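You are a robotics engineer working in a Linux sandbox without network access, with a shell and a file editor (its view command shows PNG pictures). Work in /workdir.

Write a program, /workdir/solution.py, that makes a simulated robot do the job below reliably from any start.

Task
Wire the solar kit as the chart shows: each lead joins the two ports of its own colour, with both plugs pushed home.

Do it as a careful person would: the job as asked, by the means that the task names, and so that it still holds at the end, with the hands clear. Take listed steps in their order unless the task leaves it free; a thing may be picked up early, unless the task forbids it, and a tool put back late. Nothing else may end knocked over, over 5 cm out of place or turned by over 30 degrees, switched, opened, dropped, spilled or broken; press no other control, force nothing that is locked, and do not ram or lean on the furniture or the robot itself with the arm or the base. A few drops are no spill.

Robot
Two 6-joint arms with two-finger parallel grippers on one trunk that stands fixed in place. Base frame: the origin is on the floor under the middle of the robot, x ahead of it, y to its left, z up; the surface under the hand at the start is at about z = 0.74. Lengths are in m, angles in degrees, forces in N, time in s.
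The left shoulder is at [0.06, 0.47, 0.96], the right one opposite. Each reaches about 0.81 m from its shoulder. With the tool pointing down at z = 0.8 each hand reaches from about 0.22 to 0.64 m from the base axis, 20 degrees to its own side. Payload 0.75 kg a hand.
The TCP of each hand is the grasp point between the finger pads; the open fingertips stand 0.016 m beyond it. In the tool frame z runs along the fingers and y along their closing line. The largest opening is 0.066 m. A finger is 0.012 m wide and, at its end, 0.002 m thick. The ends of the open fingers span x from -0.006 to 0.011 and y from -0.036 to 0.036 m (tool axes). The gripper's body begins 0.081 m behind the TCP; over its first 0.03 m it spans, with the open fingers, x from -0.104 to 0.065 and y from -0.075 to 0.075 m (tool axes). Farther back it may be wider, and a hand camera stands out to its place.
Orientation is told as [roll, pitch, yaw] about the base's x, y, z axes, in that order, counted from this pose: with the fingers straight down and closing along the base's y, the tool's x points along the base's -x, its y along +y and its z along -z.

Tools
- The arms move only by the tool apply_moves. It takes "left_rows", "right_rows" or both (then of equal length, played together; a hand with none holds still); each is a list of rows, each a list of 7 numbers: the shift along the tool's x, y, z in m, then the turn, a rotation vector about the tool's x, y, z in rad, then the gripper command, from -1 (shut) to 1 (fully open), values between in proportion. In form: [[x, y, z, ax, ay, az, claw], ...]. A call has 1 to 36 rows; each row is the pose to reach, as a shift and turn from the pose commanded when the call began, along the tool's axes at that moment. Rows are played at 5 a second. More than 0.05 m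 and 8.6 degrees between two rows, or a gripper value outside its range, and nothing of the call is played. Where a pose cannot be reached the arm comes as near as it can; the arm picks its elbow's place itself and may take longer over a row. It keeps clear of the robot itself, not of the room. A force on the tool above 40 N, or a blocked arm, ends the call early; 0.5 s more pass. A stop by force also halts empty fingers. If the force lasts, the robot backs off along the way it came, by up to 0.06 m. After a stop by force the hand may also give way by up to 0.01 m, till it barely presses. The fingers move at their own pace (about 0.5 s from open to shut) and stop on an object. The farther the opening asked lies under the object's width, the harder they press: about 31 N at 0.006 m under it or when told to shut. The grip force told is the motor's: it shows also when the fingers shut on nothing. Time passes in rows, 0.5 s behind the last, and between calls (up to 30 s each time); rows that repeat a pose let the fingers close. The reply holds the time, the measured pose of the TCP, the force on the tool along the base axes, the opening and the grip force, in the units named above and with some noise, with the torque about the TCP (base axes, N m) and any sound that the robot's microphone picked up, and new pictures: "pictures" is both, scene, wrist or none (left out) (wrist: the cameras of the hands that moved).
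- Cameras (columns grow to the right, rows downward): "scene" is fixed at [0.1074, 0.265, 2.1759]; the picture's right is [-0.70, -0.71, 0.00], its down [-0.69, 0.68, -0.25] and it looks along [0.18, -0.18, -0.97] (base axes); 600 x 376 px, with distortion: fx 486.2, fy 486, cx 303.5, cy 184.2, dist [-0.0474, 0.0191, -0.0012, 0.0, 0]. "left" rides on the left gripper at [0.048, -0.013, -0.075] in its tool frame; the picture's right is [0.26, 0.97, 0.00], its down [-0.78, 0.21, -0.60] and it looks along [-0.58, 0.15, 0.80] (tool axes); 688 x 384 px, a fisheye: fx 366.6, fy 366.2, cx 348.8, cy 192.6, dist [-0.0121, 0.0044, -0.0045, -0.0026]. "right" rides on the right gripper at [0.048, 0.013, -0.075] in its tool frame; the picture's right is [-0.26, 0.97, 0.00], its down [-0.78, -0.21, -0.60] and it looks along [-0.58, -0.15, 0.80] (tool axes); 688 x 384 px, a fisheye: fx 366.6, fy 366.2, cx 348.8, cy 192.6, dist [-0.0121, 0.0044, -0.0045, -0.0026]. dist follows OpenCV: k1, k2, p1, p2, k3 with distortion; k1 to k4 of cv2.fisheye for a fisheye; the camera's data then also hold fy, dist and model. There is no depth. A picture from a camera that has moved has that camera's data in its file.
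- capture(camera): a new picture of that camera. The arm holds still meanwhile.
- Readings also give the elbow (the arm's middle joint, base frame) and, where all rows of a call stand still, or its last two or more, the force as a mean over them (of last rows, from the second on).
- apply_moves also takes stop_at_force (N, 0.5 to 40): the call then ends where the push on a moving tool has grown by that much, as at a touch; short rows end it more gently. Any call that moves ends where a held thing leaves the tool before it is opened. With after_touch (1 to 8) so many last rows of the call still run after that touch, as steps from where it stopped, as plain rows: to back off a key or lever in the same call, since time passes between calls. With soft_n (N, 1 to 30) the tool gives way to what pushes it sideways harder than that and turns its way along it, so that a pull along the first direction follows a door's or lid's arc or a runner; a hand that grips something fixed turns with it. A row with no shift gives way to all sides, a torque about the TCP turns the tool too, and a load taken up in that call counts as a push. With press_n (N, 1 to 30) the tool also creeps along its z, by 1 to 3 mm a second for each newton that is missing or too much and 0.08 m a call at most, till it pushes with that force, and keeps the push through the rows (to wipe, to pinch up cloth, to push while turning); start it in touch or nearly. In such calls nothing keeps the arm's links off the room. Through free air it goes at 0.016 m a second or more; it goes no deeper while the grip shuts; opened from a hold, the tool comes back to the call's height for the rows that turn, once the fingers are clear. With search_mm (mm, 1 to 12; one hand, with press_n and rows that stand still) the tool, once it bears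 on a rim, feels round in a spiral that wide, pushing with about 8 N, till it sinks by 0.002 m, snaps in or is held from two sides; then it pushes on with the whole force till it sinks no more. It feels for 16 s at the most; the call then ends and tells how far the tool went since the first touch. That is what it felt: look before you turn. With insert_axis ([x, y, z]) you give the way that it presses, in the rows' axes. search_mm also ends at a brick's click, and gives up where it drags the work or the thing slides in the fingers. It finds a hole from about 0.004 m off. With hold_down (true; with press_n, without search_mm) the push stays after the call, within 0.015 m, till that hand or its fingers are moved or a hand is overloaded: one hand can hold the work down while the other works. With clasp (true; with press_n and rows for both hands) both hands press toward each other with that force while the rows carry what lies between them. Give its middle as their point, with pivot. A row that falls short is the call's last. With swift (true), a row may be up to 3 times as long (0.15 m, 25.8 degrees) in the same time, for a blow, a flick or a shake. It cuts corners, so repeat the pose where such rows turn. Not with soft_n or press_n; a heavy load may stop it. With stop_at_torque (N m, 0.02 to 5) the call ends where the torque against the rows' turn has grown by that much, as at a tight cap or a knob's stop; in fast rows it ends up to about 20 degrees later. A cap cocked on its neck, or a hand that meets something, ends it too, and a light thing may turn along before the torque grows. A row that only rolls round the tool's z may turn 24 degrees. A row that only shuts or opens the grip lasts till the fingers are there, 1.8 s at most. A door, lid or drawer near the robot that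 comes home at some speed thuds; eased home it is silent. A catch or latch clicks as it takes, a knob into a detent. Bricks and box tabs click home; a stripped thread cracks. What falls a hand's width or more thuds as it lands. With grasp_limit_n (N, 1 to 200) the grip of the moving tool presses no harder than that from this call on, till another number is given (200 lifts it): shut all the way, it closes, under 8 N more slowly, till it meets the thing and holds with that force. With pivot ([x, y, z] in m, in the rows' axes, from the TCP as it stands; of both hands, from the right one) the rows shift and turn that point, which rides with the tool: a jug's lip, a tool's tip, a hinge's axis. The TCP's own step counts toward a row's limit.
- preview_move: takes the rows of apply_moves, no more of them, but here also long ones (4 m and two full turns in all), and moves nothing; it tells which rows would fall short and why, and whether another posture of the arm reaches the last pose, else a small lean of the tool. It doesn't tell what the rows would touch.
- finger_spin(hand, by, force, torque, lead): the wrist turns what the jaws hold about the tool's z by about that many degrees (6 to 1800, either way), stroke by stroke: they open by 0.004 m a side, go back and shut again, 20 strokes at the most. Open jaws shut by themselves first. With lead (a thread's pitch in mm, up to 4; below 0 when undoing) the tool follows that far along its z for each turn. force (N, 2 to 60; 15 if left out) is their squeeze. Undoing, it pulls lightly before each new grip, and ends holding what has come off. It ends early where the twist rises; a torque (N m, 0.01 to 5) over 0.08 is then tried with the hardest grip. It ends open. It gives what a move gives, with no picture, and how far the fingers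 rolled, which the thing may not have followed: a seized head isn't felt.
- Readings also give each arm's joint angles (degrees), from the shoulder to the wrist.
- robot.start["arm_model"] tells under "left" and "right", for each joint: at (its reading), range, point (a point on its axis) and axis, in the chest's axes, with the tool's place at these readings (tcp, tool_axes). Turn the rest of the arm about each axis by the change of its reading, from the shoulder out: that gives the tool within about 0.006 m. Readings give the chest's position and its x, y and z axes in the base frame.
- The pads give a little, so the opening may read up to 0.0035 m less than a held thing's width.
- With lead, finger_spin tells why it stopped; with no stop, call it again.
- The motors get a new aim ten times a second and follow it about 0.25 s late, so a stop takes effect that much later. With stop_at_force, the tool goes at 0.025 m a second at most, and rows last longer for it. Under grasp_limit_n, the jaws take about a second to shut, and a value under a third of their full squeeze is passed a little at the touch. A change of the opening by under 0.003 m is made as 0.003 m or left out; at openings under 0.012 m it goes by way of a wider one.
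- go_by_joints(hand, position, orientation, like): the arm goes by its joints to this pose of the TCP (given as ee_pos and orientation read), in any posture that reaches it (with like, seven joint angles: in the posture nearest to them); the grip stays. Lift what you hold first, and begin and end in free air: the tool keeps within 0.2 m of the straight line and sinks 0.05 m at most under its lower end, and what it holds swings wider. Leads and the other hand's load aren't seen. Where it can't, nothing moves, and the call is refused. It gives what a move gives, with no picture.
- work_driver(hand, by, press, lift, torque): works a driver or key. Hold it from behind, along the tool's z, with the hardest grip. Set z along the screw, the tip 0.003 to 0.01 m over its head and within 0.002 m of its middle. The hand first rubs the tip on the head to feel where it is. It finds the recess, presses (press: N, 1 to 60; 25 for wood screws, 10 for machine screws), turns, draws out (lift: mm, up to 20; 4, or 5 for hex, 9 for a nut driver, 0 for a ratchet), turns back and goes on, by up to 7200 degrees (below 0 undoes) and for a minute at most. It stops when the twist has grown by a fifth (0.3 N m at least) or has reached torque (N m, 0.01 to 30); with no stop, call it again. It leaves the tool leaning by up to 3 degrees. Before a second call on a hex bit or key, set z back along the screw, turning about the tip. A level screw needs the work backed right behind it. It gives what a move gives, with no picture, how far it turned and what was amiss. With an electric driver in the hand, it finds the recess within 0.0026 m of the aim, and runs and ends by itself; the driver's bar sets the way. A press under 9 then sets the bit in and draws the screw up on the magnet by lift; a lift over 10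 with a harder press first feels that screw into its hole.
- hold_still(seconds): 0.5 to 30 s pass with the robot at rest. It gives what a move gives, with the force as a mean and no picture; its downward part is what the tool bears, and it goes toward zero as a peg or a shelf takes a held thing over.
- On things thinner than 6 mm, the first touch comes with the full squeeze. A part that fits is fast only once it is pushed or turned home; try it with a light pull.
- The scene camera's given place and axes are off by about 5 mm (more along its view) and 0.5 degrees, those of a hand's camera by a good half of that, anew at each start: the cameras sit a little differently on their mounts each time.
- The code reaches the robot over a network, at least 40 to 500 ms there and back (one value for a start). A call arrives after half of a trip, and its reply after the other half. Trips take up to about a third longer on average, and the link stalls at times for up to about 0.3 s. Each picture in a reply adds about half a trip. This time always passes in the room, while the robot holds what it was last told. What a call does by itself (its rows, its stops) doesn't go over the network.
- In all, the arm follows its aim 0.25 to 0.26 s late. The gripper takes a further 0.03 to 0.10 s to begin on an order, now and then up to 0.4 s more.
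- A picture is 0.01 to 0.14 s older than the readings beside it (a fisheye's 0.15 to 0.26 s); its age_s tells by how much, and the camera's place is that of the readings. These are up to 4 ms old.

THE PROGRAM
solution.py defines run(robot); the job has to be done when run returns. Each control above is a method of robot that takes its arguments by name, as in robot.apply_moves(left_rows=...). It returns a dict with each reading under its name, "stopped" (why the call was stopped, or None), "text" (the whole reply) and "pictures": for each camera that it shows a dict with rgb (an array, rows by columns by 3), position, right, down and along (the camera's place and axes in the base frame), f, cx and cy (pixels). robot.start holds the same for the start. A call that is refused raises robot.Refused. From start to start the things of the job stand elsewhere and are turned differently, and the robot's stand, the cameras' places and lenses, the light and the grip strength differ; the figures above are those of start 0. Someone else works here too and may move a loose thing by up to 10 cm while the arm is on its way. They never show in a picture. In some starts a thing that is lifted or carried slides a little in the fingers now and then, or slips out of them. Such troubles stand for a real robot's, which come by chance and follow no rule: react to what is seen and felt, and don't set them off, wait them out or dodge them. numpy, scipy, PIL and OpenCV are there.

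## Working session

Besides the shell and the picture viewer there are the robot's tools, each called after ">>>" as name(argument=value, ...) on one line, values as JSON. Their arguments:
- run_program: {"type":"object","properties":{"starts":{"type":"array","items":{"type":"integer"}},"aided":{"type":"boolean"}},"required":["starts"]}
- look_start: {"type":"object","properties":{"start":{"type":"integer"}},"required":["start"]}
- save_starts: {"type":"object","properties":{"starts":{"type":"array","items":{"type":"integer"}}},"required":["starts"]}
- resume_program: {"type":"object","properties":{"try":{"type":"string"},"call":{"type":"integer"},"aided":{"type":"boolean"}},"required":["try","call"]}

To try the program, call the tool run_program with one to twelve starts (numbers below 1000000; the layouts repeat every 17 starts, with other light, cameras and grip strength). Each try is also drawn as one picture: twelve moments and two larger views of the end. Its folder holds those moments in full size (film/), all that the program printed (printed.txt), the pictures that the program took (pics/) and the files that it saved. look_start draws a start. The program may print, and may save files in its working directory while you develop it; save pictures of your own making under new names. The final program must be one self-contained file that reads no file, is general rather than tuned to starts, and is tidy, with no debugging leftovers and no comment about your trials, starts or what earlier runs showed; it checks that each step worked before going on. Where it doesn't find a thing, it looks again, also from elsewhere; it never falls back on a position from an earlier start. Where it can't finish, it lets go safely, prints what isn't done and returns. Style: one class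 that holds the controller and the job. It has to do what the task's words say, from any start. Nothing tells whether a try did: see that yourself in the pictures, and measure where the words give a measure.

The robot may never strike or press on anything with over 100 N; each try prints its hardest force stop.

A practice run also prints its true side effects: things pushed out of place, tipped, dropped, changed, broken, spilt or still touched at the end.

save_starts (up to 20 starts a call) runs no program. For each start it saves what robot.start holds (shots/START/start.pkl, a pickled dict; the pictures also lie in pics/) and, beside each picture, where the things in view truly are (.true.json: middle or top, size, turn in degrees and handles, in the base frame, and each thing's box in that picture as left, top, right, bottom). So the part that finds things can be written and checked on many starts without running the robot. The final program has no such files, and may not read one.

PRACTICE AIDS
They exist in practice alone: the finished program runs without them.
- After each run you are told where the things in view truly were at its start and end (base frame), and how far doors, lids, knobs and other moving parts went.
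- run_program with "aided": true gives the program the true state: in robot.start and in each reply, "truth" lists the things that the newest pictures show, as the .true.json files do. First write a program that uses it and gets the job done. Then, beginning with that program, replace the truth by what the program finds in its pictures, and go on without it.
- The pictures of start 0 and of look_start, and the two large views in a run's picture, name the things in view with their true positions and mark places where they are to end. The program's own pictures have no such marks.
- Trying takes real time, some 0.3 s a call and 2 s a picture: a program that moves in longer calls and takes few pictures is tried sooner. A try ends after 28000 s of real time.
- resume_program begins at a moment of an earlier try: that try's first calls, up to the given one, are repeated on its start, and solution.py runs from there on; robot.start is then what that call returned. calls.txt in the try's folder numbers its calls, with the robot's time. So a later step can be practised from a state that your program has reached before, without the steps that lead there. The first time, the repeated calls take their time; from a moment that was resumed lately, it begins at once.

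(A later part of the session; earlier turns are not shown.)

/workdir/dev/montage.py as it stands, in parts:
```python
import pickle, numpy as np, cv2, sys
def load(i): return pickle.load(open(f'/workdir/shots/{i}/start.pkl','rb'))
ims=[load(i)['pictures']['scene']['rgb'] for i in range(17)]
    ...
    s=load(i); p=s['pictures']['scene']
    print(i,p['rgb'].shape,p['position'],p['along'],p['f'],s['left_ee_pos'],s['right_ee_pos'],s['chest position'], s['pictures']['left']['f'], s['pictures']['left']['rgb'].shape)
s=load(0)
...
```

```bash
cd /workdir && cat > dev/lib.py <<'E'
import pickle, json, numpy as np, cv2, os
def load(i): return pickle.load(open(f'/workdir/shots/{i}/start.pkl','rb'))
def loadpic(path):
    p=json.load(open(path.replace('.png','.json')))
    p['rgb']=cv2.imread(path)[...,::-1].copy()
    return p
class Cam:
    def __init__(s,p):
        s.p=np.array(p['position'],float); R=np.array([p['right'],p['down'],p['along']],float).T
        u,_,vt=np.linalg.svd(R); s.R=u@vt
        s.K=np.array([[p['f'],0,p['cx']],[0,p.get('fy',p['f']),p['cy']],[0,0,1]]); s.d=np.array(p['dist'],float); s.fish=p['model']=='fisheye'; s.rgb=p['rgb']
    def projc(s,c):
        c=np.asarray(c,float)
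        if s.fish:
            r=np.hypot(c[...,0],c[...,1])+1e-12; t=np.arctan2(r,c[...,2]); t2=t*t
            k=t*(1+t2*(s.d[0]+t2*(s.d[1]+t2*(s.d[2]+t2*s.d[3]))))/r
            x,y=c[...,0]*k,c[...,1]*k
        else:
            a,b=c[...,0]/c[...,2],c[...,1]/c[...,2]; r2=a*a+b*b; k1,k2,p1,p2,k3=s.d
            k=1+r2*(k1+r2*(k2+r2*k3)); x=a*k+2*p1*a*b+p2*(r2+2*a*a); y=b*k+p1*(r2+2*b*b)+2*p2*a*b
        return np.stack([s.K[0,0]*x+s.K[0,2],s.K[1,1]*y+s.K[1,2]],-1)
    def proj(s,P): return s.projc((np.asarray(P,float)-s.p)@s.R)
    def rayc(s,uv):
        uv=np.asarray(uv,float); sh=uv.shape[:-1]; q=uv.reshape(-1,1,2)
        if s.fish:
            x=(q[:,0,0]-s.K[0,2])/s.K[0,0]; y=(q[:,0,1]-s.K[1,2])/s.K[1,1]; rd=np.hypot(x,y)+1e-12; t=rd.copy()
            for _ in range(8):
                t2=t*t; t=rd/(1+t2*(s.d[0]+t2*(s.d[1]+t2*(s.d[2]+t2*s.d[3]))))
            v=np.stack([x/rd*np.sin(t),y/rd*np.sin(t),np.cos(t)],-1)
        else:
            n=cv2.undistortPoints(q,s.K,s.d)[:,0]; v=np.c_[n,np.ones(len(n))]; v/=np.linalg.norm(v,axis=1)[:,None]
        return v.reshape(sh+(3,))
    def ray(s,uv): return s.rayc(uv)@s.R.T
    def onz(s,uv,z):
        r=s.ray(uv); return s.p+r*((z-s.p[2])/r[...,2])[...,None]
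    def ortho(s,z=0.747,x=(0.15,0.75),y=(-0.6,0.6),res=0.001):
        X,Y=np.meshgrid(np.arange(x[1],x[0],-res),np.arange(y[1],y[0],-res),indexing='ij')
        uv=s.proj(np.stack([X,Y,np.full_like(X,z)],-1)).astype(np.float32)
        return cv2.remap(s.rgb,uv[...,0],uv[...,1],cv2.INTER_CUBIC)
def save(name,img): cv2.imwrite('/workdir/dev/'+name,np.ascontiguousarray(img[...,::-1]))
def grid(L,n):
    L=list(L)
    while len(L)%n: L.append(np.zeros_like(L[0]))
    return np.vstack([np.hstack(L[i:i+n]) for i in range(0,len(L),n)])
E
cd dev && python3 -c "
from lib import *
L=[]
for i in [3,7]:
    o=Cam(load(i)['pictures']['scene']).ortho(0.747)
    for x in np.arange(0.2,0.75,0.1): cv2.line(o,(0,int((0.75-x)*1000)),(30,int((0.75-x)*1000)),(255,0,255),1); cv2.putText(o,'%.1f'%x,(32,int((0.75-x)*1000)),0,0.4,(255,0,255))
    for y in np.arange(-0.5,0.55,0.1): cv2.line(o,(int((0.6-y)*1000),0),(int((0.6-y)*1000),20),(255,0,255),1); cv2.putText(o,'%.1f'%y,(int((0.6-y)*1000),32),0,0.4,(255,0,255))
    L.append(o)
save('o.png',np.vstack(L))
"
```

```text
(no output)
```

View /workdir/dev/o.png

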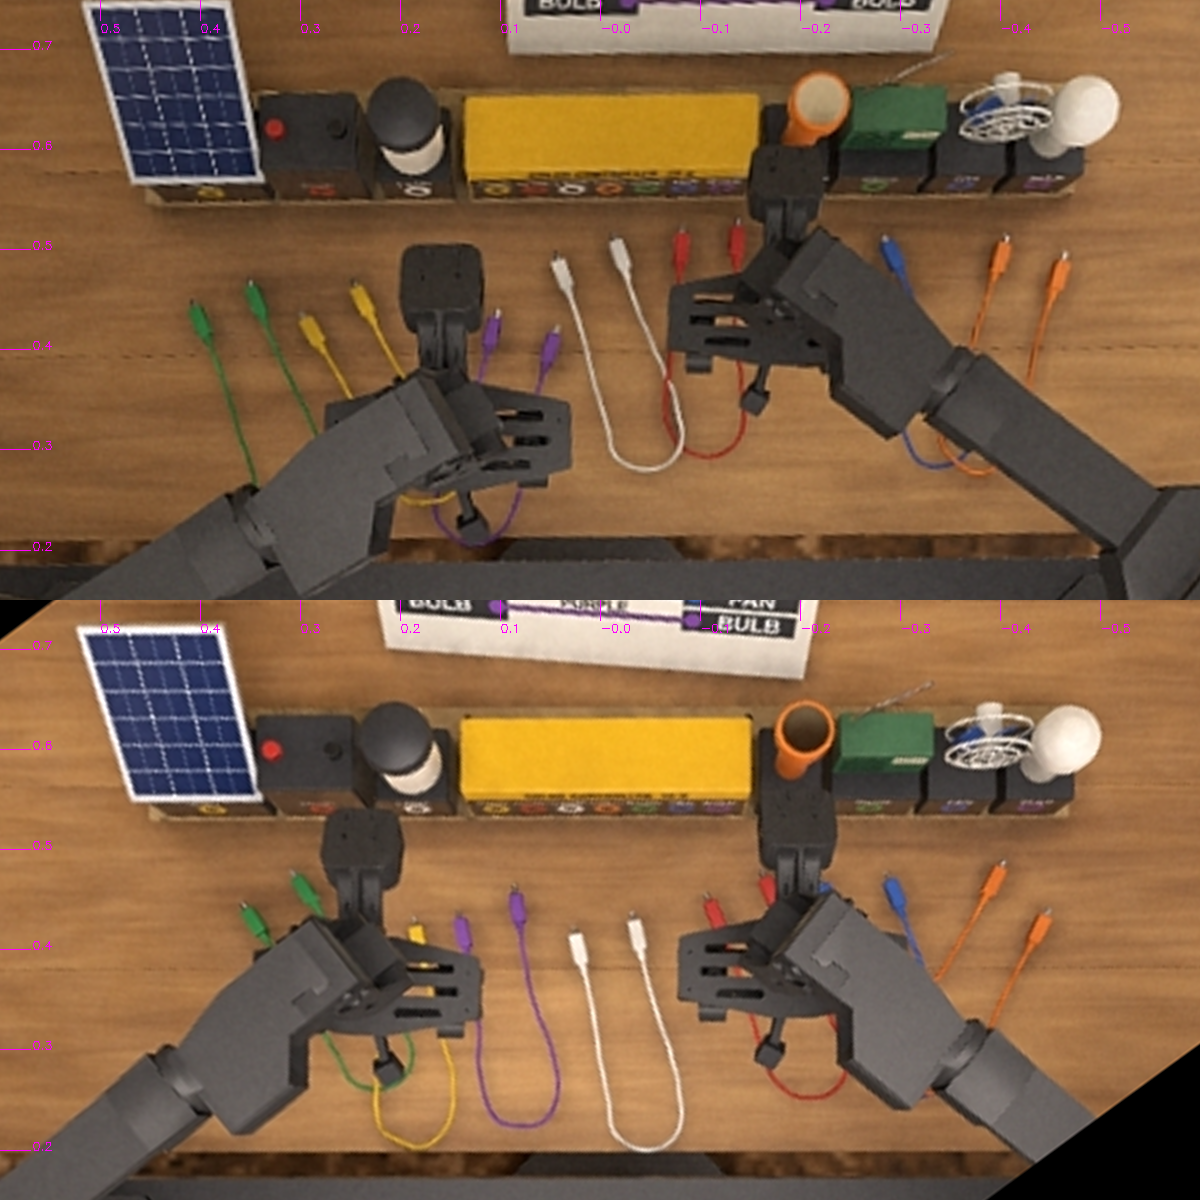

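```bash
cd /workdir && cat > dev/base.py <<'E'
import numpy as np, cv2, pickle
from scipy.spatial.transform import Rotation as Rot
R0=np.diag([-1.,1,-1])
def rpy(r,p,y): return Rot.from_euler('xyz',[r,p,y],degrees=True).as_matrix()@R0
def tool(pitch,yaw=0,roll=0):
    return Rot.from_euler('z',yaw,degrees=True).as_matrix()@Rot.from_euler('x',roll,degrees=True).as_matrix()@Rot.from_euler('y',-pitch,degrees=True).as_matrix()@R0
class B:
    def __init__(s,robot):
        s.r=robot; s.last=robot.start; s.log=[]
        s.cmd={h:s.pose(h) for h in ('left','right')}; s.g={'left':1.,'right':1.}
    def pose(s,h): return np.array(s.last[h+'_ee_pos']),rpy(*s.last[h+'_orientation'])
    def note(s,tag,r):
        s.last=r; s.log.append((tag,{k:v for k,v in r.items()},{h:(c[0].copy(),c[1].copy()) for h,c in s.cmd.items()})); return r
    def go(s,tag='',step=0.04,ang=7.,hold=0,n=None,**kw):
        T={h:kw.pop(h) for h in ('left','right') if h in kw}
        N=1
        for h,t in T.items():
            p,R=s.cmd[h]
            N=max(N,int(np.ceil(np.linalg.norm(np.array(t[0])-p)/step)),int(np.ceil(np.degrees(Rot.from_matrix(R.T@t[1]).magnitude())/ang)))
        if n: N=max(N,n)
        rows={}
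        for h,t in T.items():
            p,R=s.cmd[h]; d=R.T@(np.array(t[0])-p); w=Rot.from_matrix(R.T@t[1]).as_rotvec()
            if len(t)>2: s.g[h]=t[2]
            rows[h+'_rows']=[[*map(float,d*min(1,(i+1)/N)),*map(float,w*min(1,(i+1)/N)),s.g[h]] for i in range(N+hold)]
            s.cmd[h]=(np.array(t[0],float),t[1])
        r=s.note(tag,s.r.apply_moves(**rows,**kw))
        for h in T:
            p,R=s.pose(h)
            print(tag,h,'t',r['t'],'pos',p,'err',np.round((p-s.cmd[h][0])*1000,1),'rot',np.round(np.degrees(Rot.from_matrix(R@s.cmd[h][1].T).as_rotvec()),1),'F',r[h+'_force'],'open',r[h+'_opening'],r[h+'_gripper_force'],'q',r[h+'_joint angles'],r['stopped'])
        return r
    def dump(s): pickle.dump(s.log,open('log.pkl','wb'))
E
cat dev/base.py > solution.py; cat >> solution.py <<'E'
def run(robot):
    b=B(robot)
    print(robot.start.keys())
    r=b.go('a',left=([0.33,0.45,0.95],tool(30)),right=([0.33,-0.45,0.95],tool(30)),hold=2,pictures='both')
    print(r['text'])
    for yl,yr in [(0.36,-0.40),(0.24,-0.28),(0.12,-0.2)]:
        b.go('b',left=([0.45,yl,0.84],tool(35)),right=([0.45,yr,0.84],tool(35)),hold=2,pictures='wrist')
    b.go('c',left=([0.45,0.03,0.84],tool(35)),right=([0.45,-0.3,0.84],tool(35)),hold=2,pictures='wrist')
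    b.go('c',left=([0.49,0.03,0.79],tool(35),-1),right=([0.49,-0.3,0.79],tool(35),-1),hold=3,pictures='both')
    b.go('c',left=([0.45,0.25,0.84],tool(35),0),right=([0.45,-0.05,0.84],tool(35),0),hold=3,pictures='wrist')
    b.go('c',left=([0.49,0.25,0.80],tool(45),-0.5),right=([0.49,-0.05,0.80],tool(45),-0.5),hold=3,pictures='both')
    r=b.go('a',left=([0.33,0.45,0.95],tool(30),1),right=([0.33,-0.45,0.95],tool(30),1),hold=2)
    print(r['text'])
    b.dump()
E
```

```text
(no output)
```

>>> run_program(starts=[3], aided=true)

```text
start 3: the program ran to its end; ended at 24 s after 9 calls; force stops 0; side effects: none; picture: runs/002_start3/film.png
truly, at the start (base frame, m): yellow lead middle [0.313, 0.209, 0.744]; yellow plug middle [0.406, 0.295, 0.747], turned -60.0 degrees; yellow plug middle [0.437, 0.245, 0.747], turned -65.0 degrees; red lead middle [0.364, -0.097, 0.744]; red plug middle [0.485, -0.073, 0.747], turned -94.0 degrees; red plug middle [0.492, -0.128, 0.747], turned -91.0 degrees; white lead middle [0.351, -0.022, 0.744]; white plug middle [0.461, 0.045, 0.747], turned -71.0 degrees; white plug middle [0.479, -0.012, 0.747], turned -72.0 degrees; orange lead middle [0.345, -0.382, 0.744]; orange plug middle [0.473, -0.388, 0.747], turned -107.0 degrees; orange plug middle [0.455, -0.445, 0.747], turned -107.0 degrees; green lead middle [0.311, 0.336, 0.743]; green plug middle [0.417, 0.407, 0.747], turned -70.0 degrees; green plug middle [0.438, 0.351, 0.747], turned -70.0 degrees; blue lead middle [0.35, -0.31, 0.744]
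truly, at the end (base frame, m): yellow lead middle [0.313, 0.209, 0.744]; yellow plug middle [0.406, 0.295, 0.747], turned -60.0 degrees; yellow plug middle [0.437, 0.245, 0.747], turned -65.0 degrees; red lead middle [0.364, -0.097, 0.744]; red plug middle [0.485, -0.073, 0.747], turned -94.0 degrees; red plug middle [0.492, -0.128, 0.747], turned -91.0 degrees; white lead middle [0.351, -0.022, 0.744]; white plug middle [0.461, 0.045, 0.747], turned -71.0 degrees; white plug middle [0.479, -0.012, 0.747], turned -72.0 degrees; orange lead middle [0.345, -0.382, 0.744]; orange plug middle [0.473, -0.388, 0.747], turned -107.0 degrees; orange plug middle [0.455, -0.445, 0.747], turned -107.0 degrees; green lead middle [0.311, 0.336, 0.743]; green plug middle [0.417, 0.407, 0.747], turned -70.0 degrees; green plug middle [0.438, 0.351, 0.747], turned -70.0 degrees; blue lead middle [0.35, -0.31, 0.744]
.3] F [-7.7, 12.9, 1.4] open 0.0661 0.0 q [58.0, 43.4, 0.0, 72.8, -38.7, 50.5, 79.5] None
c right t 12.5 pos [ 0.4488 -0.2991  0.8328] err [-1.2  0.9 -7.2] rot [ 0.2  0.7 -0.1] F [9.2, 7.1, -6.6] open 0.0661 0.0 q [31.6, 15.6, 0.0, 125.9, -64.8, 18.9, 90.7] None
c left t 14.6 pos [0.4876 0.0314 0.7901] err [-2.4  1.4  0.1] rot [0.2 0.3 0.4] F [-8.3, 10.6, 4.1] open 0.0 25.8 q [54.5, 52.8, 0.0, 65.0, -39.1, 47.8, 77.9] None
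c right t 14.6 pos [ 0.489  -0.2963  0.789 ] err [-1.   3.7 -1. ] rot [0.6 0.3 0. ] F [-7.1, -3.6, 4.0] open 0.0 25.9 q [28.6, 27.0, 0.0, 118.6, -79.3, 15.7, 103.3] None
c left t 17.9 pos [0.4478 0.2491 0.8339] err [-2.2 -0.9 -6.1] rot [ 0.2  0.7 -0. ] F [7.4, -7.4, -6.2] open 0.033 0.0 q [38.8, 19.2, 0.0, 119.3, -58.2, 24.7, 89.1] None
c right t 17.9 pos [ 0.4495 -0.0509  0.8417] err [-0.5 -0.9  1.7] rot [ 0.3 -0.1  0. ] F [-7.6, -11.6, 1.9] open 0.033 0.1 q [56.7, 40.0, 0.0, 79.1, -40.5, 47.4, 81.3] None
c left t 20.1 pos [0.486  0.2491 0.8009] err [-4.  -0.9  0.9] rot [-0.6  0.6 -0.2] F [-6.4, 4.3, 5.3] open 0.016 0.0 q [37.4, 28.6, 0.0, 118.1, -100.5, 25.1, 130.4] None
c right t 20.1 pos [ 0.4898 -0.0508  0.8003] err [-0.2 -0.8  0.3] rot [ 0.2  0.3 -0.1] F [-5.6, -8.7, 5.2] open 0.016 0.1 q [55.4, 48.4, 0.0, 76.7, -58.6, 42.6, 96.4] None
a left t 24.2 pos [0.3291 0.448  0.949 ] err [-0.9 -2.  -1. ] rot [-0.6  0.1 -0. ] F [7.0, -2.4, -1.5] open 0.0658 0.0 q [6.8, -30.5, 0.0, 145.4, -4.8, 35.5, 10.0] None
a right t 24.2 pos [ 0.332  -0.4469  0.9475] err [ 2.   3.1 -2.5] rot [ 1.  -0.2  0.1] F [9.5, 2.5, -0.5] open 0.0661 0.0 q [6.7, -29.8, 0.0, 145.4, -4.4, 34.4, 9.7] None
t: 24.2
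left_ee_pos: [0.3291, 0.448, 0.949]
left_orientation: [-0.7, -29.9, 0.3]
left_force: [7.0, -2.4, -1.5]
left_mean force: [6.6, -1.33, -1.72]
left_moment: [0.02, -0.32, -0.08]
left_opening: 0.0658
left_gripper_force: 0.0
left_joint angles: [6.8, -30.5, 0.0, 145.4, -4.8, 35.5, 10.0]
left_elbow: [-0.04, 0.4819, 1.249]
right_ee_pos: [0.332, -0.4469, 0.9475]
right_orientation: [1.1, -30.2, -0.5]
right_force: [9.5, 2.5, -0.5]
right_mean force: [8.77, 1.73, -0.27]
right_moment: [-0.08, -0.26, 0.06]
right_opening: 0.0661
right_gripper_force: 0.0
right_joint angles: [6.7, -29.8, 0.0, 145.4, -4.4, 34.4, 9.7]
right_elbow: [-0.0368, -0.4811, 1.25]
left joints allow a turn about the tool's z of: [180.0, -160.0]
right joints allow a turn about the tool's z of: [160.0, -180.0]
chest position: [0.0, 0.0, 0.9599]
chest axes: [[1.0, 0.0, 0.0], [0.0, 1.0, 0.0], [0.0, 0.0, 1.0]]
```

```bash
cd /workdir; ls -R runs/002_start3 | head -80; cat runs/002_start3/calls.txt; head -c 3500 runs/002_start3/printed.txt
```

```text
runs/002_start3:
calls.txt
film
film.png
log.pkl
pics
printed.txt
solution.py

runs/002_start3/film:
00_0s.png
01_0s.png
02_3s.png
03_3s.png
04_8s.png
05_8s.png
06_15s.png
07_15s.png
08_20s.png
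09_20s.png
10_24s.png
11_24s.png

runs/002_start3/pics:
000_left.json
000_left.png
000_right.json
000_right.png
000_scene.json
000_scene.png
001_left.json
001_left.png
001_right.json
001_right.png
001_scene.json
001_scene.png
002_left.json
002_left.png
002_right.json
002_right.png
003_left.json
003_left.png
003_right.json
003_right.png
005_left.json
005_left.png
005_right.json
005_right.png
006_left.json
006_left.png
006_right.json
006_right.png
007_left.json
007_left.png
007_right.json
007_right.png
007_scene.json
007_scene.png
008_left.json
008_left.png
008_right.json
008_right.png
009_left.json
009_left.png
009_right.json
009_right.png
009_scene.json
009_scene.png
1 3.1 s apply_moves
2 5.9 s apply_moves
3 8.1 s apply_moves
4 10.3 s apply_moves
5 12.5 s apply_moves
6 14.6 s apply_moves
7 17.9 s apply_moves
8 20.1 s apply_moves
9 24.2 s apply_moves
dict_keys(['stopped', 'text', 't', 'left_ee_pos', 'left_orientation', 'left_force', 'left_moment', 'left_opening', 'left_gripper_force', 'left_joint angles', 'left_elbow', 'right_ee_pos', 'right_orientation', 'right_force', 'right_moment', 'right_opening', 'right_gripper_force', 'right_joint angles', 'right_elbow', 'chest position', 'chest axes', 'truth', 'pictures', 'arm_model'])
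a left t 3.1 pos [0.3284 0.4486 0.9495] err [-1.6 -1.4 -0.5] rot [-0.8  0.7  0.2] F [6.6, -1.7, 1.7] open 0.0661 0.0 q [6.5, -30.6, 0.0, 145.2, -4.4, 36.3, 9.7] None
a right t 3.1 pos [ 0.3287 -0.4499  0.9485] err [-1.3  0.1 -1.5] rot [ 0.9 -0.  -0.1] F [8.5, -0.4, 1.7] open 0.0661 0.0 q [6.0, -30.7, 0.0, 145.7, -4.0, 35.3, 8.9] None
t: 3.1
left_ee_pos: [0.3284, 0.4486, 0.9495]
left_orientation: [-0.9, -29.3, 0.6]
left_force: [6.6, -1.7, 1.7]
left_mean force: [7.5, -0.97, 1.25]
left_moment: [0.1, 0.3, 0.01]
left_opening: 0.0661
left_gripper_force: 0.0
left_joint angles: [6.5, -30.6, 0.0, 145.2, -4.4, 36.3, 9.7]
left_elbow: [-0.0412, 0.4811, 1.249]
right_ee_pos: [0.3287, -0.4499, 0.9485]
right_orientation: [1.0, -30.0, -0.6]
right_force: [8.5, -0.4, 1.7]
right_mean force: [8.21, 0.44, 1.63]
right_moment: [0.04, 0.33, -0.03]
right_opening: 0.0661
right_gripper_force: 0.0
right_joint angles: [6.0, -30.7, 0.0, 145.7, -4.0, 35.3, 8.9]
right_elbow: [-0.0422, -0.4811, 1.2481]
left joints allow a turn about the tool's z of: [180.0, -160.0]
right joints allow a turn about the tool's z of: [160.0, -180.0]
chest position: [0.0, 0.0, 0.9599]
chest axes: [[1.0, 0.0, 0.0], [0.0, 1.0, 0.0], [0.0, 0.0, 1.0]]
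b left t 5.9 pos [0.4459 0.3594 0.8385] err [-4.1 -0.6 -1.5] rot [-0.4  0.3  0.1] F [-7.3, 2.5, 2.7] open 0.0661 0.1 q [21.9, 10.8, 0.0, 132.6, -72.4, 12.6, 90.6] None
b right t 5.9 pos [ 0.4463 -0.3988  0.8407] err [-3.7  1.2  0.7] rot [ 0.7  0.4 -0.2] F [-8.2, -1.6, 4.1] open 0.0661 0.1 q [14.3, 8.7, 0.0, 135.1, -73.2, 8.0, 85.5] None
b left t 8.1 pos [0.4494 0.2401 0.8393] err [-0.6  0.1 -0.7] rot [-0.4  0.3 -0.2] F [-6.6, 6.0, 2.5] open 0.0661 0.0 q [39.6, 19.1, 0.0, 118.2, -57.0, 25.1, 88.5] None
b right t 8.1 pos [ 0.4471 -0.2792  0.8402] err [-2.9  0.8  0.2] rot [0.8 0.3 0.1] F [-6.4, -4.9, 2.4] open 0.0661 0.1 q [34.6, 15.6, 0.0, 124.1, -61.6, 20.8, 89.7] None
b left t 10.3 pos [0.4475 0.1197 0.8418] err [-2.5 -0.3  1.8] rot [-0.2  0.2 -0.2] F [-5.4, 9.3, 1.3] open 0.0661 0.1 q [51.9, 30.8, 0.0, 96.4, -45.5, 38.7, 84.5] None
b right t 10.3 pos [ 0.4481 -0.199   0.8404] err [-1.9  1.   0.4] rot [0.6 0.2 0. ] F [-6.5, -8.0, 2.5] open 0.0661 0.1 q [44.5, 22.5, 0.0, 111.9, -52.9, 29.6, 88.0] None
c left t 12.5 pos [0.4486 0.0294 0.8404] err [-1.4 -0.6  0.4] rot [-0.1  0.1 -0.3] F [-7.7, 12.9, 1.4] open 0.0661 0.0 q [58.0, 43.4, 0.0, 72.8, -38.7, 50.5, 79.5] None
c right t 12.5 pos [ 0.4488 -0.2991  0.8328] err [-1.2  0.9 -7.2] rot [ 0.2  0.7 -0.1] F [9.2, 7.1, -6.6] open 0.0661 0.0 q [31.6, 15.6, 0.0, 125.9, -64.8, 18.9, 90.7] None
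c left t 14.6 pos [0.4876 0.0314 0.7901] err [-2.4  1.4  0.1] rot [0.2 0.3 0.4] F [-8.3, 10.6, 4.1] open 0.0 25.8 q [54.5, 52.8, 0.0, 65.0, -39.1, 47.8, 77.9] None
c right t 14.6 pos [ 0.489  -0.2963  0.789 ] err [-1.   3.7 -1. ] rot [0.6 0.3 0. ] F [-7.1, -3.6, 4.0] open 0.0 25.9 q [28.6, 27.0, 0.0, 118.6, -79.3, 15.7, 103.3] None
c left t 17.9 pos [0.4478 0.2491 0.8339] err [-2.2 -0.9 -6.1] rot [ 0.2  0.7 -0. ] F [7.4, -7.4, -6.2] open 0.033 0.0 q [38.8, 19.2, 0.0, 119.3, -58.2, 24.7, 89.1] None
c right t 17.9 pos [ 0.4495 -0.0509  0.8417
```

View /workdir/runs/002_start3/film.png

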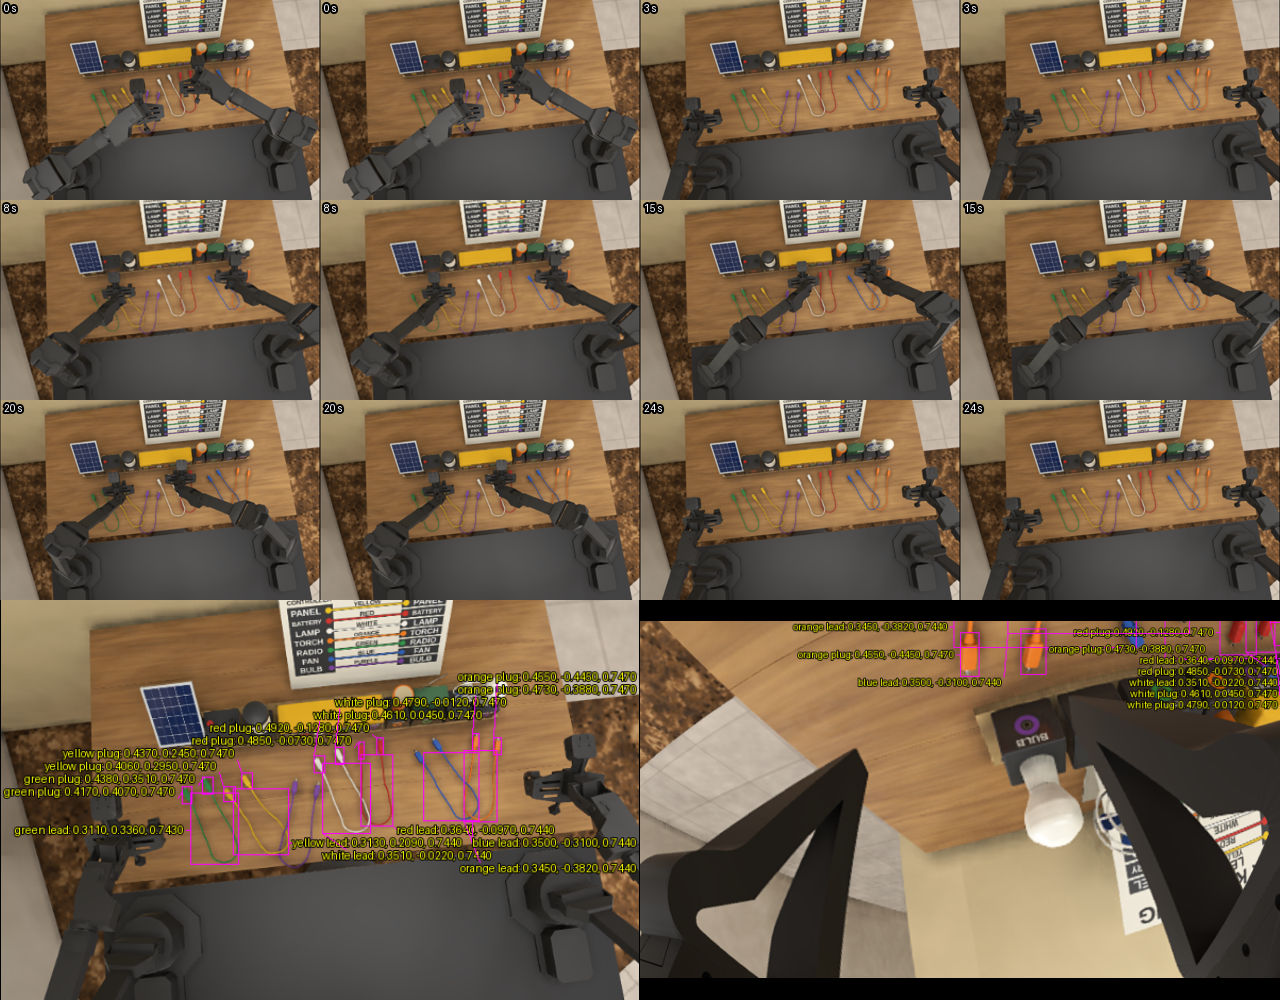

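```bash
cd /workdir/dev && python3 -c "
from lib import *
P='../runs/002_start3/pics/'
L=[loadpic(P+f'{n:03d}_{c}.png')['rgb'][::-1,::-1] for n in [2,6,7,9] for c in ['left','right']]
save('o.png',grid(L,2))
"
```

```text
(no output)
```

View /workdir/dev/o.png

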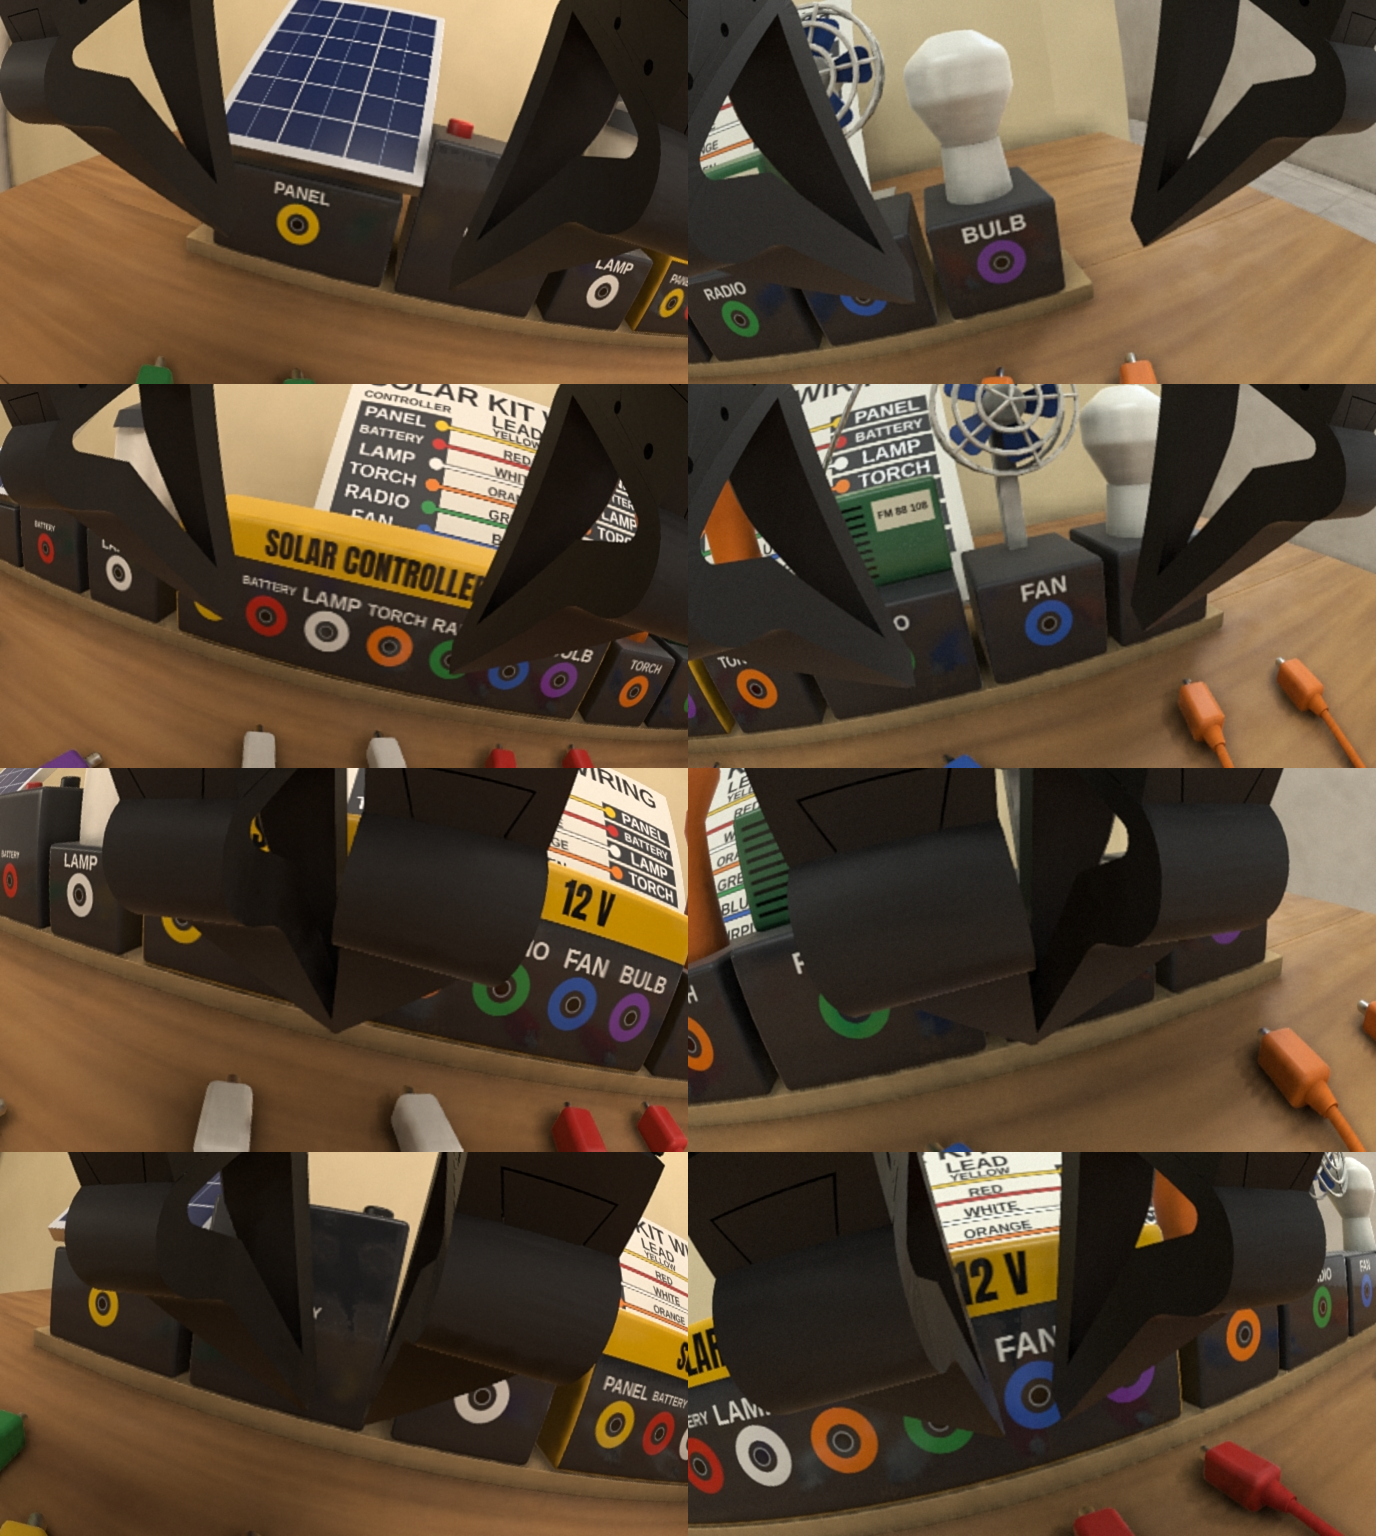

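```bash
cd /workdir/dev && cat > rings.py <<'E'
from lib import *
from scipy.optimize import least_squares
def rings(cam):
    img=cam.rgb.astype(np.float32); V=cv2.GaussianBlur(img.max(2),(0,0),0.7)
    out=[]
    for th in (70,85,100,130):
        m=(V>th).astype(np.uint8)
        cs,hi=cv2.findContours(m,cv2.RETR_CCOMP,cv2.CHAIN_APPROX_NONE)
        for c,h in zip(cs,hi[0]):
            if h[3]>=0 or h[2]<0 or len(c)<30: continue
            e=cv2.fitEllipse(c); A=cv2.contourArea(c)
            if not 0.95<A/(np.pi*e[1][0]*e[1][1]/4)<1.05: continue
            ha=0;k=h[2]
            while k>=0: ha=max(ha,cv2.contourArea(cs[k])); k=hi[0][k][0]
            if not .12<ha/A<.4: continue
            if any(np.hypot(*(np.array(e[0])-o[0]))<5 for o in out): continue
            pts=c[:,0].astype(float); r=cam.ray(pts); q=r[:,1:]/r[:,:1]
            M=np.c_[2*q,np.ones(len(q))]; s=np.linalg.lstsq(M,(q*q).sum(1),rcond=None)[0]; rad=np.sqrt(s[2]+s[0]**2+s[1]**2)
            res=np.std(np.linalg.norm(q-s[:2],axis=1))/rad
            mm=np.zeros(m.shape,np.uint8); cv2.drawContours(mm,[c],-1,1,-1); mm=cv2.erode(mm&m,np.ones((3,3)))
            if mm.sum()<3: continue
            out.append((np.array(e[0]),s[:2],rad,res,np.median(img[mm>0],0),np.sqrt(ha/A)))
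    return out
if __name__=='__main__':
    P='../runs/002_start3/pics/'
    for c in ['left','right']:
      for n in [1,2,3,5,6,7,8,9]:
        cam=Cam(loadpic(P+f'{n:03d}_{c}.png'))
        for e,s,rad,res,col,h in sorted(rings(cam),key=lambda x:-x[1][0]):
            d=0.012/rad
            print(c,n,np.round(cam.p,3),np.round(e),'P(r=12)',np.round(cam.p+d*np.r_[1,s],4),'res %.3f'%res,col,'%.2f'%h)
E
python3 rings.py
```

```text
left 1 [0.249 0.437 0.991] [264.  88.] P(r=12) [0.5087 0.3906 0.7882] res 0.024 [190. 144.  18.] 0.46
left 1 [0.249 0.437 0.991] [165.  70.] P(r=12) [0.5085 0.2922 0.7894] res 0.030 [163.   41.   25.5] 0.43
left 1 [0.249 0.437 0.991] [95. 60.] P(r=12) [0.5152 0.2029 0.7849] res 0.034 [210. 191. 171.] 0.49
left 1 [0.249 0.437 0.991] [49. 55.] P(r=12) [0.4987 0.1505 0.7984] res 0.046 [191. 148.  37.] 0.35
left 1 [0.249 0.437 0.991] [30. 54.] P(r=12) [0.5138 0.0996 0.7871] res 0.042 [158.   51.5  37.5] 0.44
left 1 [0.249 0.437 0.991] [14. 53.] P(r=12) [0.5291 0.0456 0.7755] res 0.051 [216. 196. 177.] 0.55
left 2 [0.363 0.348 0.872] [390. 159.] P(r=12) [0.5334 0.3948 0.7876] res 0.015 [173. 129.   9.] 0.49
left 2 [0.363 0.348 0.872] [85. 92.] P(r=12) [0.5418 0.2065 0.7814] res 0.020 [206. 186. 165.] 0.48
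left 2 [0.363 0.348 0.872] [16. 81.] P(r=12) [0.5401 0.1381 0.7815] res 0.027 [188. 142.  29.] 0.43
left 3 [0.367 0.229 0.873] [559. 197.] P(r=12) [0.5336 0.3905 0.7862] res 0.088 [167. 124.  15.] 0.49
left 3 [0.367 0.229 0.873] [412. 157.] P(r=12) [0.5329 0.2859 0.7867] res 0.015 [143.  27.  14.] 0.49
left 3 [0.367 0.229 0.873] [255. 119.] P(r=12) [0.5396 0.1999 0.7821] res 0.049 [181. 164. 145.] 0.50
left 3 [0.367 0.229 0.873] [136.  95.] P(r=12) [0.5363 0.1287 0.7833] res 0.019 [178. 133.  19.] 0.46
left 3 [0.367 0.229 0.873] [92. 87.] P(r=12) [0.5368 0.0959 0.7828] res 0.017 [152.  37.  22.] 0.41
left 3 [0.367 0.229 0.873] [55. 81.] P(r=12) [0.5372 0.0631 0.7822] res 0.019 [194. 175. 156.] 0.35
left 3 [0.367 0.229 0.873] [24. 77.] P(r=12) [0.5404 0.0272 0.7802] res 0.023 [183.  87.  19.] 0.42
left 5 [0.365 0.109 0.876] [651. 224.] P(r=12) [0.5187 0.3665 0.7946] res 0.042 [182. 138.  28.] 0.43
left 5 [0.365 0.109 0.876] [569. 196.] P(r=12) [0.5229 0.2718 0.7914] res 0.027 [152.  35.  21.] 0.43
left 5 [0.365 0.109 0.876] [329. 130.] P(r=12) [0.5323 0.1199 0.7848] res 0.015 [168. 125.   8.] 0.48
left 5 [0.365 0.109 0.876] [267. 116.] P(r=12) [0.5326 0.0865 0.7843] res 0.013 [148.  33.  21.] 0.47
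left 5 [0.365 0.109 0.876] [154.  93.] P(r=12) [0.5408 0.0165 0.7788] res 0.045 [184.  87.  18.] 0.49
left 5 [0.365 0.109 0.876] [108.  86.] P(r=12) [ 0.5465 -0.0213  0.7759] res 0.021 [ 49. 106.  46.] 0.55
left 5 [0.365 0.109 0.876] [68. 79.] P(r=12) [ 0.5463 -0.0556  0.7757] res 0.022 [ 50.   68.5 122. ] 0.53
left 5 [0.365 0.109 0.876] [36. 75.] P(r=12) [ 0.5481 -0.0915  0.7744] res 0.023 [ 98.  52. 105.] 0.50
left 6 [0.366 0.018 0.874] [642. 219.] P(r=12) [0.523  0.2665 0.791 ] res 0.036 [148.  41.  27.] 0.45
left 6 [0.366 0.018 0.874] [569. 195.] P(r=12) [0.5226 0.1796 0.7901] res 0.027 [187. 169. 150.] 0.45
left 6 [0.366 0.018 0.874] [421. 152.] P(r=12) [0.5309 0.08   0.7845] res 0.016 [135.  29.  16.] 0.49
left 6 [0.366 0.018 0.874] [361. 136.] P(r=12) [0.5313 0.0463 0.7839] res 0.016 [170. 154. 137.] 0.48
left 6 [0.366 0.018 0.874] [307. 271.] P(r=12) [0.9966 0.0676 0.8072] res 0.085 [230.  222.  213.5] 0.53
left 6 [0.366 0.018 0.874] [286. 266.] P(r=12) [0.9825 0.0301 0.8081] res 0.046 [228. 220. 213.] 0.57
left 6 [0.366 0.018 0.874] [298. 121.] P(r=12) [0.5312 0.0128 0.7837] res 0.013 [169.   79.   20.5] 0.47
left 6 [0.366 0.018 0.874] [128.  88.] P(r=12) [ 0.5431 -0.0929  0.7761] res 0.018 [ 97.  49. 103.] 0.55
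left 6 [0.366 0.018 0.874] [54. 76.] P(r=12) [ 0.5382 -0.152   0.7782] res 0.021 [177.  85.  19.] 0.47
left 7 [0.405 0.02  0.824] [677. 271.] P(r=12) [0.5201 0.2515 0.7889] res 0.046 [155.  48.  32.] 0.38
left 7 [0.405 0.02  0.824] [607. 257.] P(r=12) [0.5267 0.1777 0.7855] res 0.025 [194. 176. 155.] 0.44
left 7 [0.405 0.02  0.824] [115. 148.] P(r=12) [ 0.543  -0.0589  0.7765] res 0.014 [ 49.  68. 119.] 0.54
left 7 [0.405 0.02  0.824] [ 58. 134.] P(r=12) [ 0.5433 -0.0933  0.7758] res 0.016 [101.  53. 109.] 0.52
left 8 [0.366 0.237 0.868] [546. 203.] P(r=12) [0.5246 0.3821 0.7912] res 0.023 [175. 130.  13.] 0.45
left 8 [0.366 0.237 0.868] [118. 104.] P(r=12) [0.5397 0.1275 0.7811] res 0.015 [188. 141.  23.] 0.48
left 8 [0.366 0.237 0.868] [76. 97.] P(r=12) [0.5413 0.0929 0.7801] res 0.019 [158.  40.  25.] 0.49
left 8 [0.366 0.237 0.868] [41. 91.] P(r=12) [0.5412 0.0599 0.7797] res 0.021 [195. 175. 156.] 0.47
left 8 [0.366 0.237 0.868] [12. 86.] P(r=12) [0.5423 0.026  0.7788] res 0.030 [171.  81.  20.] 0.44
left 9 [0.399 0.238 0.821] [584. 229.] P(r=12) [0.5401 0.3876 0.7879] res 0.105 [172. 128.  16.] 0.49
left 9 [0.399 0.238 0.821] [ 73. 111.] P(r=12) [0.5442 0.1259 0.7858] res 0.014 [175.5 132.   21. ] 0.46
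left 9 [0.399 0.238 0.821] [ 29. 102.] P(r=12) [0.5445 0.0929 0.7856] res 0.016 [148.  39.  25.] 0.40
right 1 [ 0.25  -0.438  0.99 ] [677.  56.] P(r=12) [ 0.5158 -0.084   0.7929] res 0.048 [ 63.  83. 131.] 0.44
right 1 [ 0.25  -0.438  0.99 ] [660.  58.] P(r=12) [ 0.5301 -0.1021  0.784 ] res 0.043 [103.  60. 119.] 0.57
right 1 [ 0.25  -0.438  0.99 ] [621.  65.] P(r=12) [ 0.5042 -0.1962  0.806 ] res 0.054 [183.  95.  26.] 0.40
right 1 [ 0.25  -0.438  0.99 ] [563.  77.] P(r=12) [ 0.5413 -0.2456  0.7838] res 0.038 [ 52. 115.  55.] 0.61
right 1 [ 0.25  -0.438  0.99 ] [419. 113.] P(r=12) [ 0.546  -0.4059  0.7885] res 0.036 [104.  58. 122.] 0.59
right 2 [ 0.364 -0.386  0.875] [635.  65.] P(r=12) [ 0.5074 -0.2473  0.7891] res 0.032 [ 48. 109.  50.] 0.53
right 2 [ 0.364 -0.386  0.875] [374. 122.] P(r=12) [ 0.524  -0.3935  0.784 ] res 0.016 [ 88.  47. 103.] 0.56
right 3 [ 0.365 -0.267  0.874] [665.  58.] P(r=12) [ 0.5014 -0.1067  0.7905] res 0.037 [104.  59. 121.] 0.36
right 3 [ 0.365 -0.267  0.874] [580.  72.] P(r=12) [ 0.5051 -0.1677  0.7901] res 0.028 [191.  94.  15.] 0.48
right 3 [ 0.365 -0.267  0.874] [441. 102.] P(r=12) [ 0.5211 -0.2388  0.783 ] res 0.038 [ 42. 101.  46.] 0.56
right 3 [ 0.365 -0.267  0.874] [449. 135.] P(r=12) [ 0.9108 -0.1732  0.6203] res 0.094 [178. 174. 164.] 0.58
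right 3 [ 0.365 -0.267  0.874] [475. 285.] P(r=12) [ 0.9885 -0.1818  0.8616] res 0.060 [224. 228. 224.] 0.59
right 3 [ 0.365 -0.267  0.874] [428. 140.] P(r=12) [ 0.8851 -0.2129  0.633 ] res 0.039 [173.  167.5 157. ] 0.60
right 3 [ 0.365 -0.267  0.874] [289. 143.] P(r=12) [ 0.524  -0.3185  0.7836] res 0.017 [ 41.  68. 127.] 0.53
right 5 [ 0.366 -0.187  0.874] [657.  60.] P(r=12) [ 0.5032 -0.0341  0.7901] res 0.045 [ 52. 113.  57.] 0.49
right 5 [ 0.366 -0.187  0.874] [613.  67.] P(r=12) [ 0.5059 -0.0661  0.7894] res 0.032 [ 49.  75. 135.] 0.49
right 5 [ 0.366 -0.187  0.874] [560.  76.] P(r=12) [ 0.5141 -0.0953  0.7853] res 0.040 [ 98.  52. 117.] 0.53
right 5 [ 0.366 -0.187  0.874] [441. 102.] P(r=12) [ 0.5148 -0.1605  0.787 ] res 0.036 [166.  81.  12.] 0.49
right 5 [ 0.366 -0.187  0.874] [292. 142.] P(r=12) [ 0.5269 -0.2377  0.7827] res 0.019 [ 36. 104.  49.] 0.55
right 5 [ 0.366 -0.187  0.874] [102. 204.] P(r=12) [ 0.5426 -0.3995  0.7778] res 0.050 [ 98.  57. 112.] 0.49
right 6 [ 0.367 -0.286  0.867] [619.  79.] P(r=12) [ 0.5037 -0.17    0.7897] res 0.030 [182.  90.  14.] 0.49
right 6 [ 0.367 -0.286  0.867] [474. 145.] P(r=12) [ 0.8429 -0.1772  0.6631] res 0.039 [155. 150. 143.] 0.49
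right 6 [ 0.367 -0.286  0.867] [327. 145.] P(r=12) [ 0.5229 -0.3192  0.7834] res 0.017 [ 40.  65. 121.] 0.53
right 8 [ 0.367 -0.038  0.875] [651.  60.] P(r=12) [0.5029 0.1068 0.7922] res 0.037 [167.  134.   12.5] 0.45
right 8 [ 0.367 -0.038  0.875] [606.  67.] P(r=12) [0.5071 0.0764 0.7907] res 0.030 [144.  35.  22.] 0.46
right 8 [ 0.367 -0.038  0.875] [552.  76.] P(r=12) [0.51   0.0443 0.7899] res 0.028 [176. 169. 155.] 0.48
right 8 [ 0.367 -0.038  0.875] [490.  88.] P(r=12) [0.5166 0.0131 0.7866] res 0.048 [159.  78.  14.] 0.49
right 8 [ 0.367 -0.038  0.875] [407. 143.] P(r=12) [ 0.8529 -0.0212  0.6496] res 0.040 [155. 150. 141.] 0.48
right 8 [ 0.367 -0.038  0.875] [353. 122.] P(r=12) [ 0.5254 -0.0559  0.784 ] res 0.017 [ 37.  61. 119.] 0.54
right 8 [ 0.367 -0.038  0.875] [108. 199.] P(r=12) [ 0.5413 -0.242   0.7804] res 0.040 [ 52. 107.  50.] 0.53
right 8 [ 0.367 -0.038  0.875] [ 54. 220.] P(r=12) [ 0.5407 -0.3169  0.783 ] res 0.046 [ 62.  73. 120.] 0.43
right 9 [ 0.403 -0.038  0.82 ] [671.  68.] P(r=12) [0.514  0.0808 0.7789] res 0.117 [153.  39.  23.] 0.37
right 9 [ 0.403 -0.038  0.82 ] [612.  80.] P(r=12) [0.5089 0.042  0.7826] res 0.022 [185. 178. 164.] 0.48
right 9 [ 0.403 -0.038  0.82 ] [531.  95.] P(r=12) [0.5122 0.0098 0.7822] res 0.017 [168.  85.  23.] 0.48
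right 9 [ 0.403 -0.038  0.82 ] [132. 201.] P(r=12) [ 0.5271 -0.1565  0.7812] res 0.023 [193.  98.  24.] 0.48
right 9 [ 0.403 -0.038  0.82 ] [ 53. 229.] P(r=12) [ 0.5431 -0.2506  0.7784] res 0.050 [ 67. 118.  55.] 0.57
```

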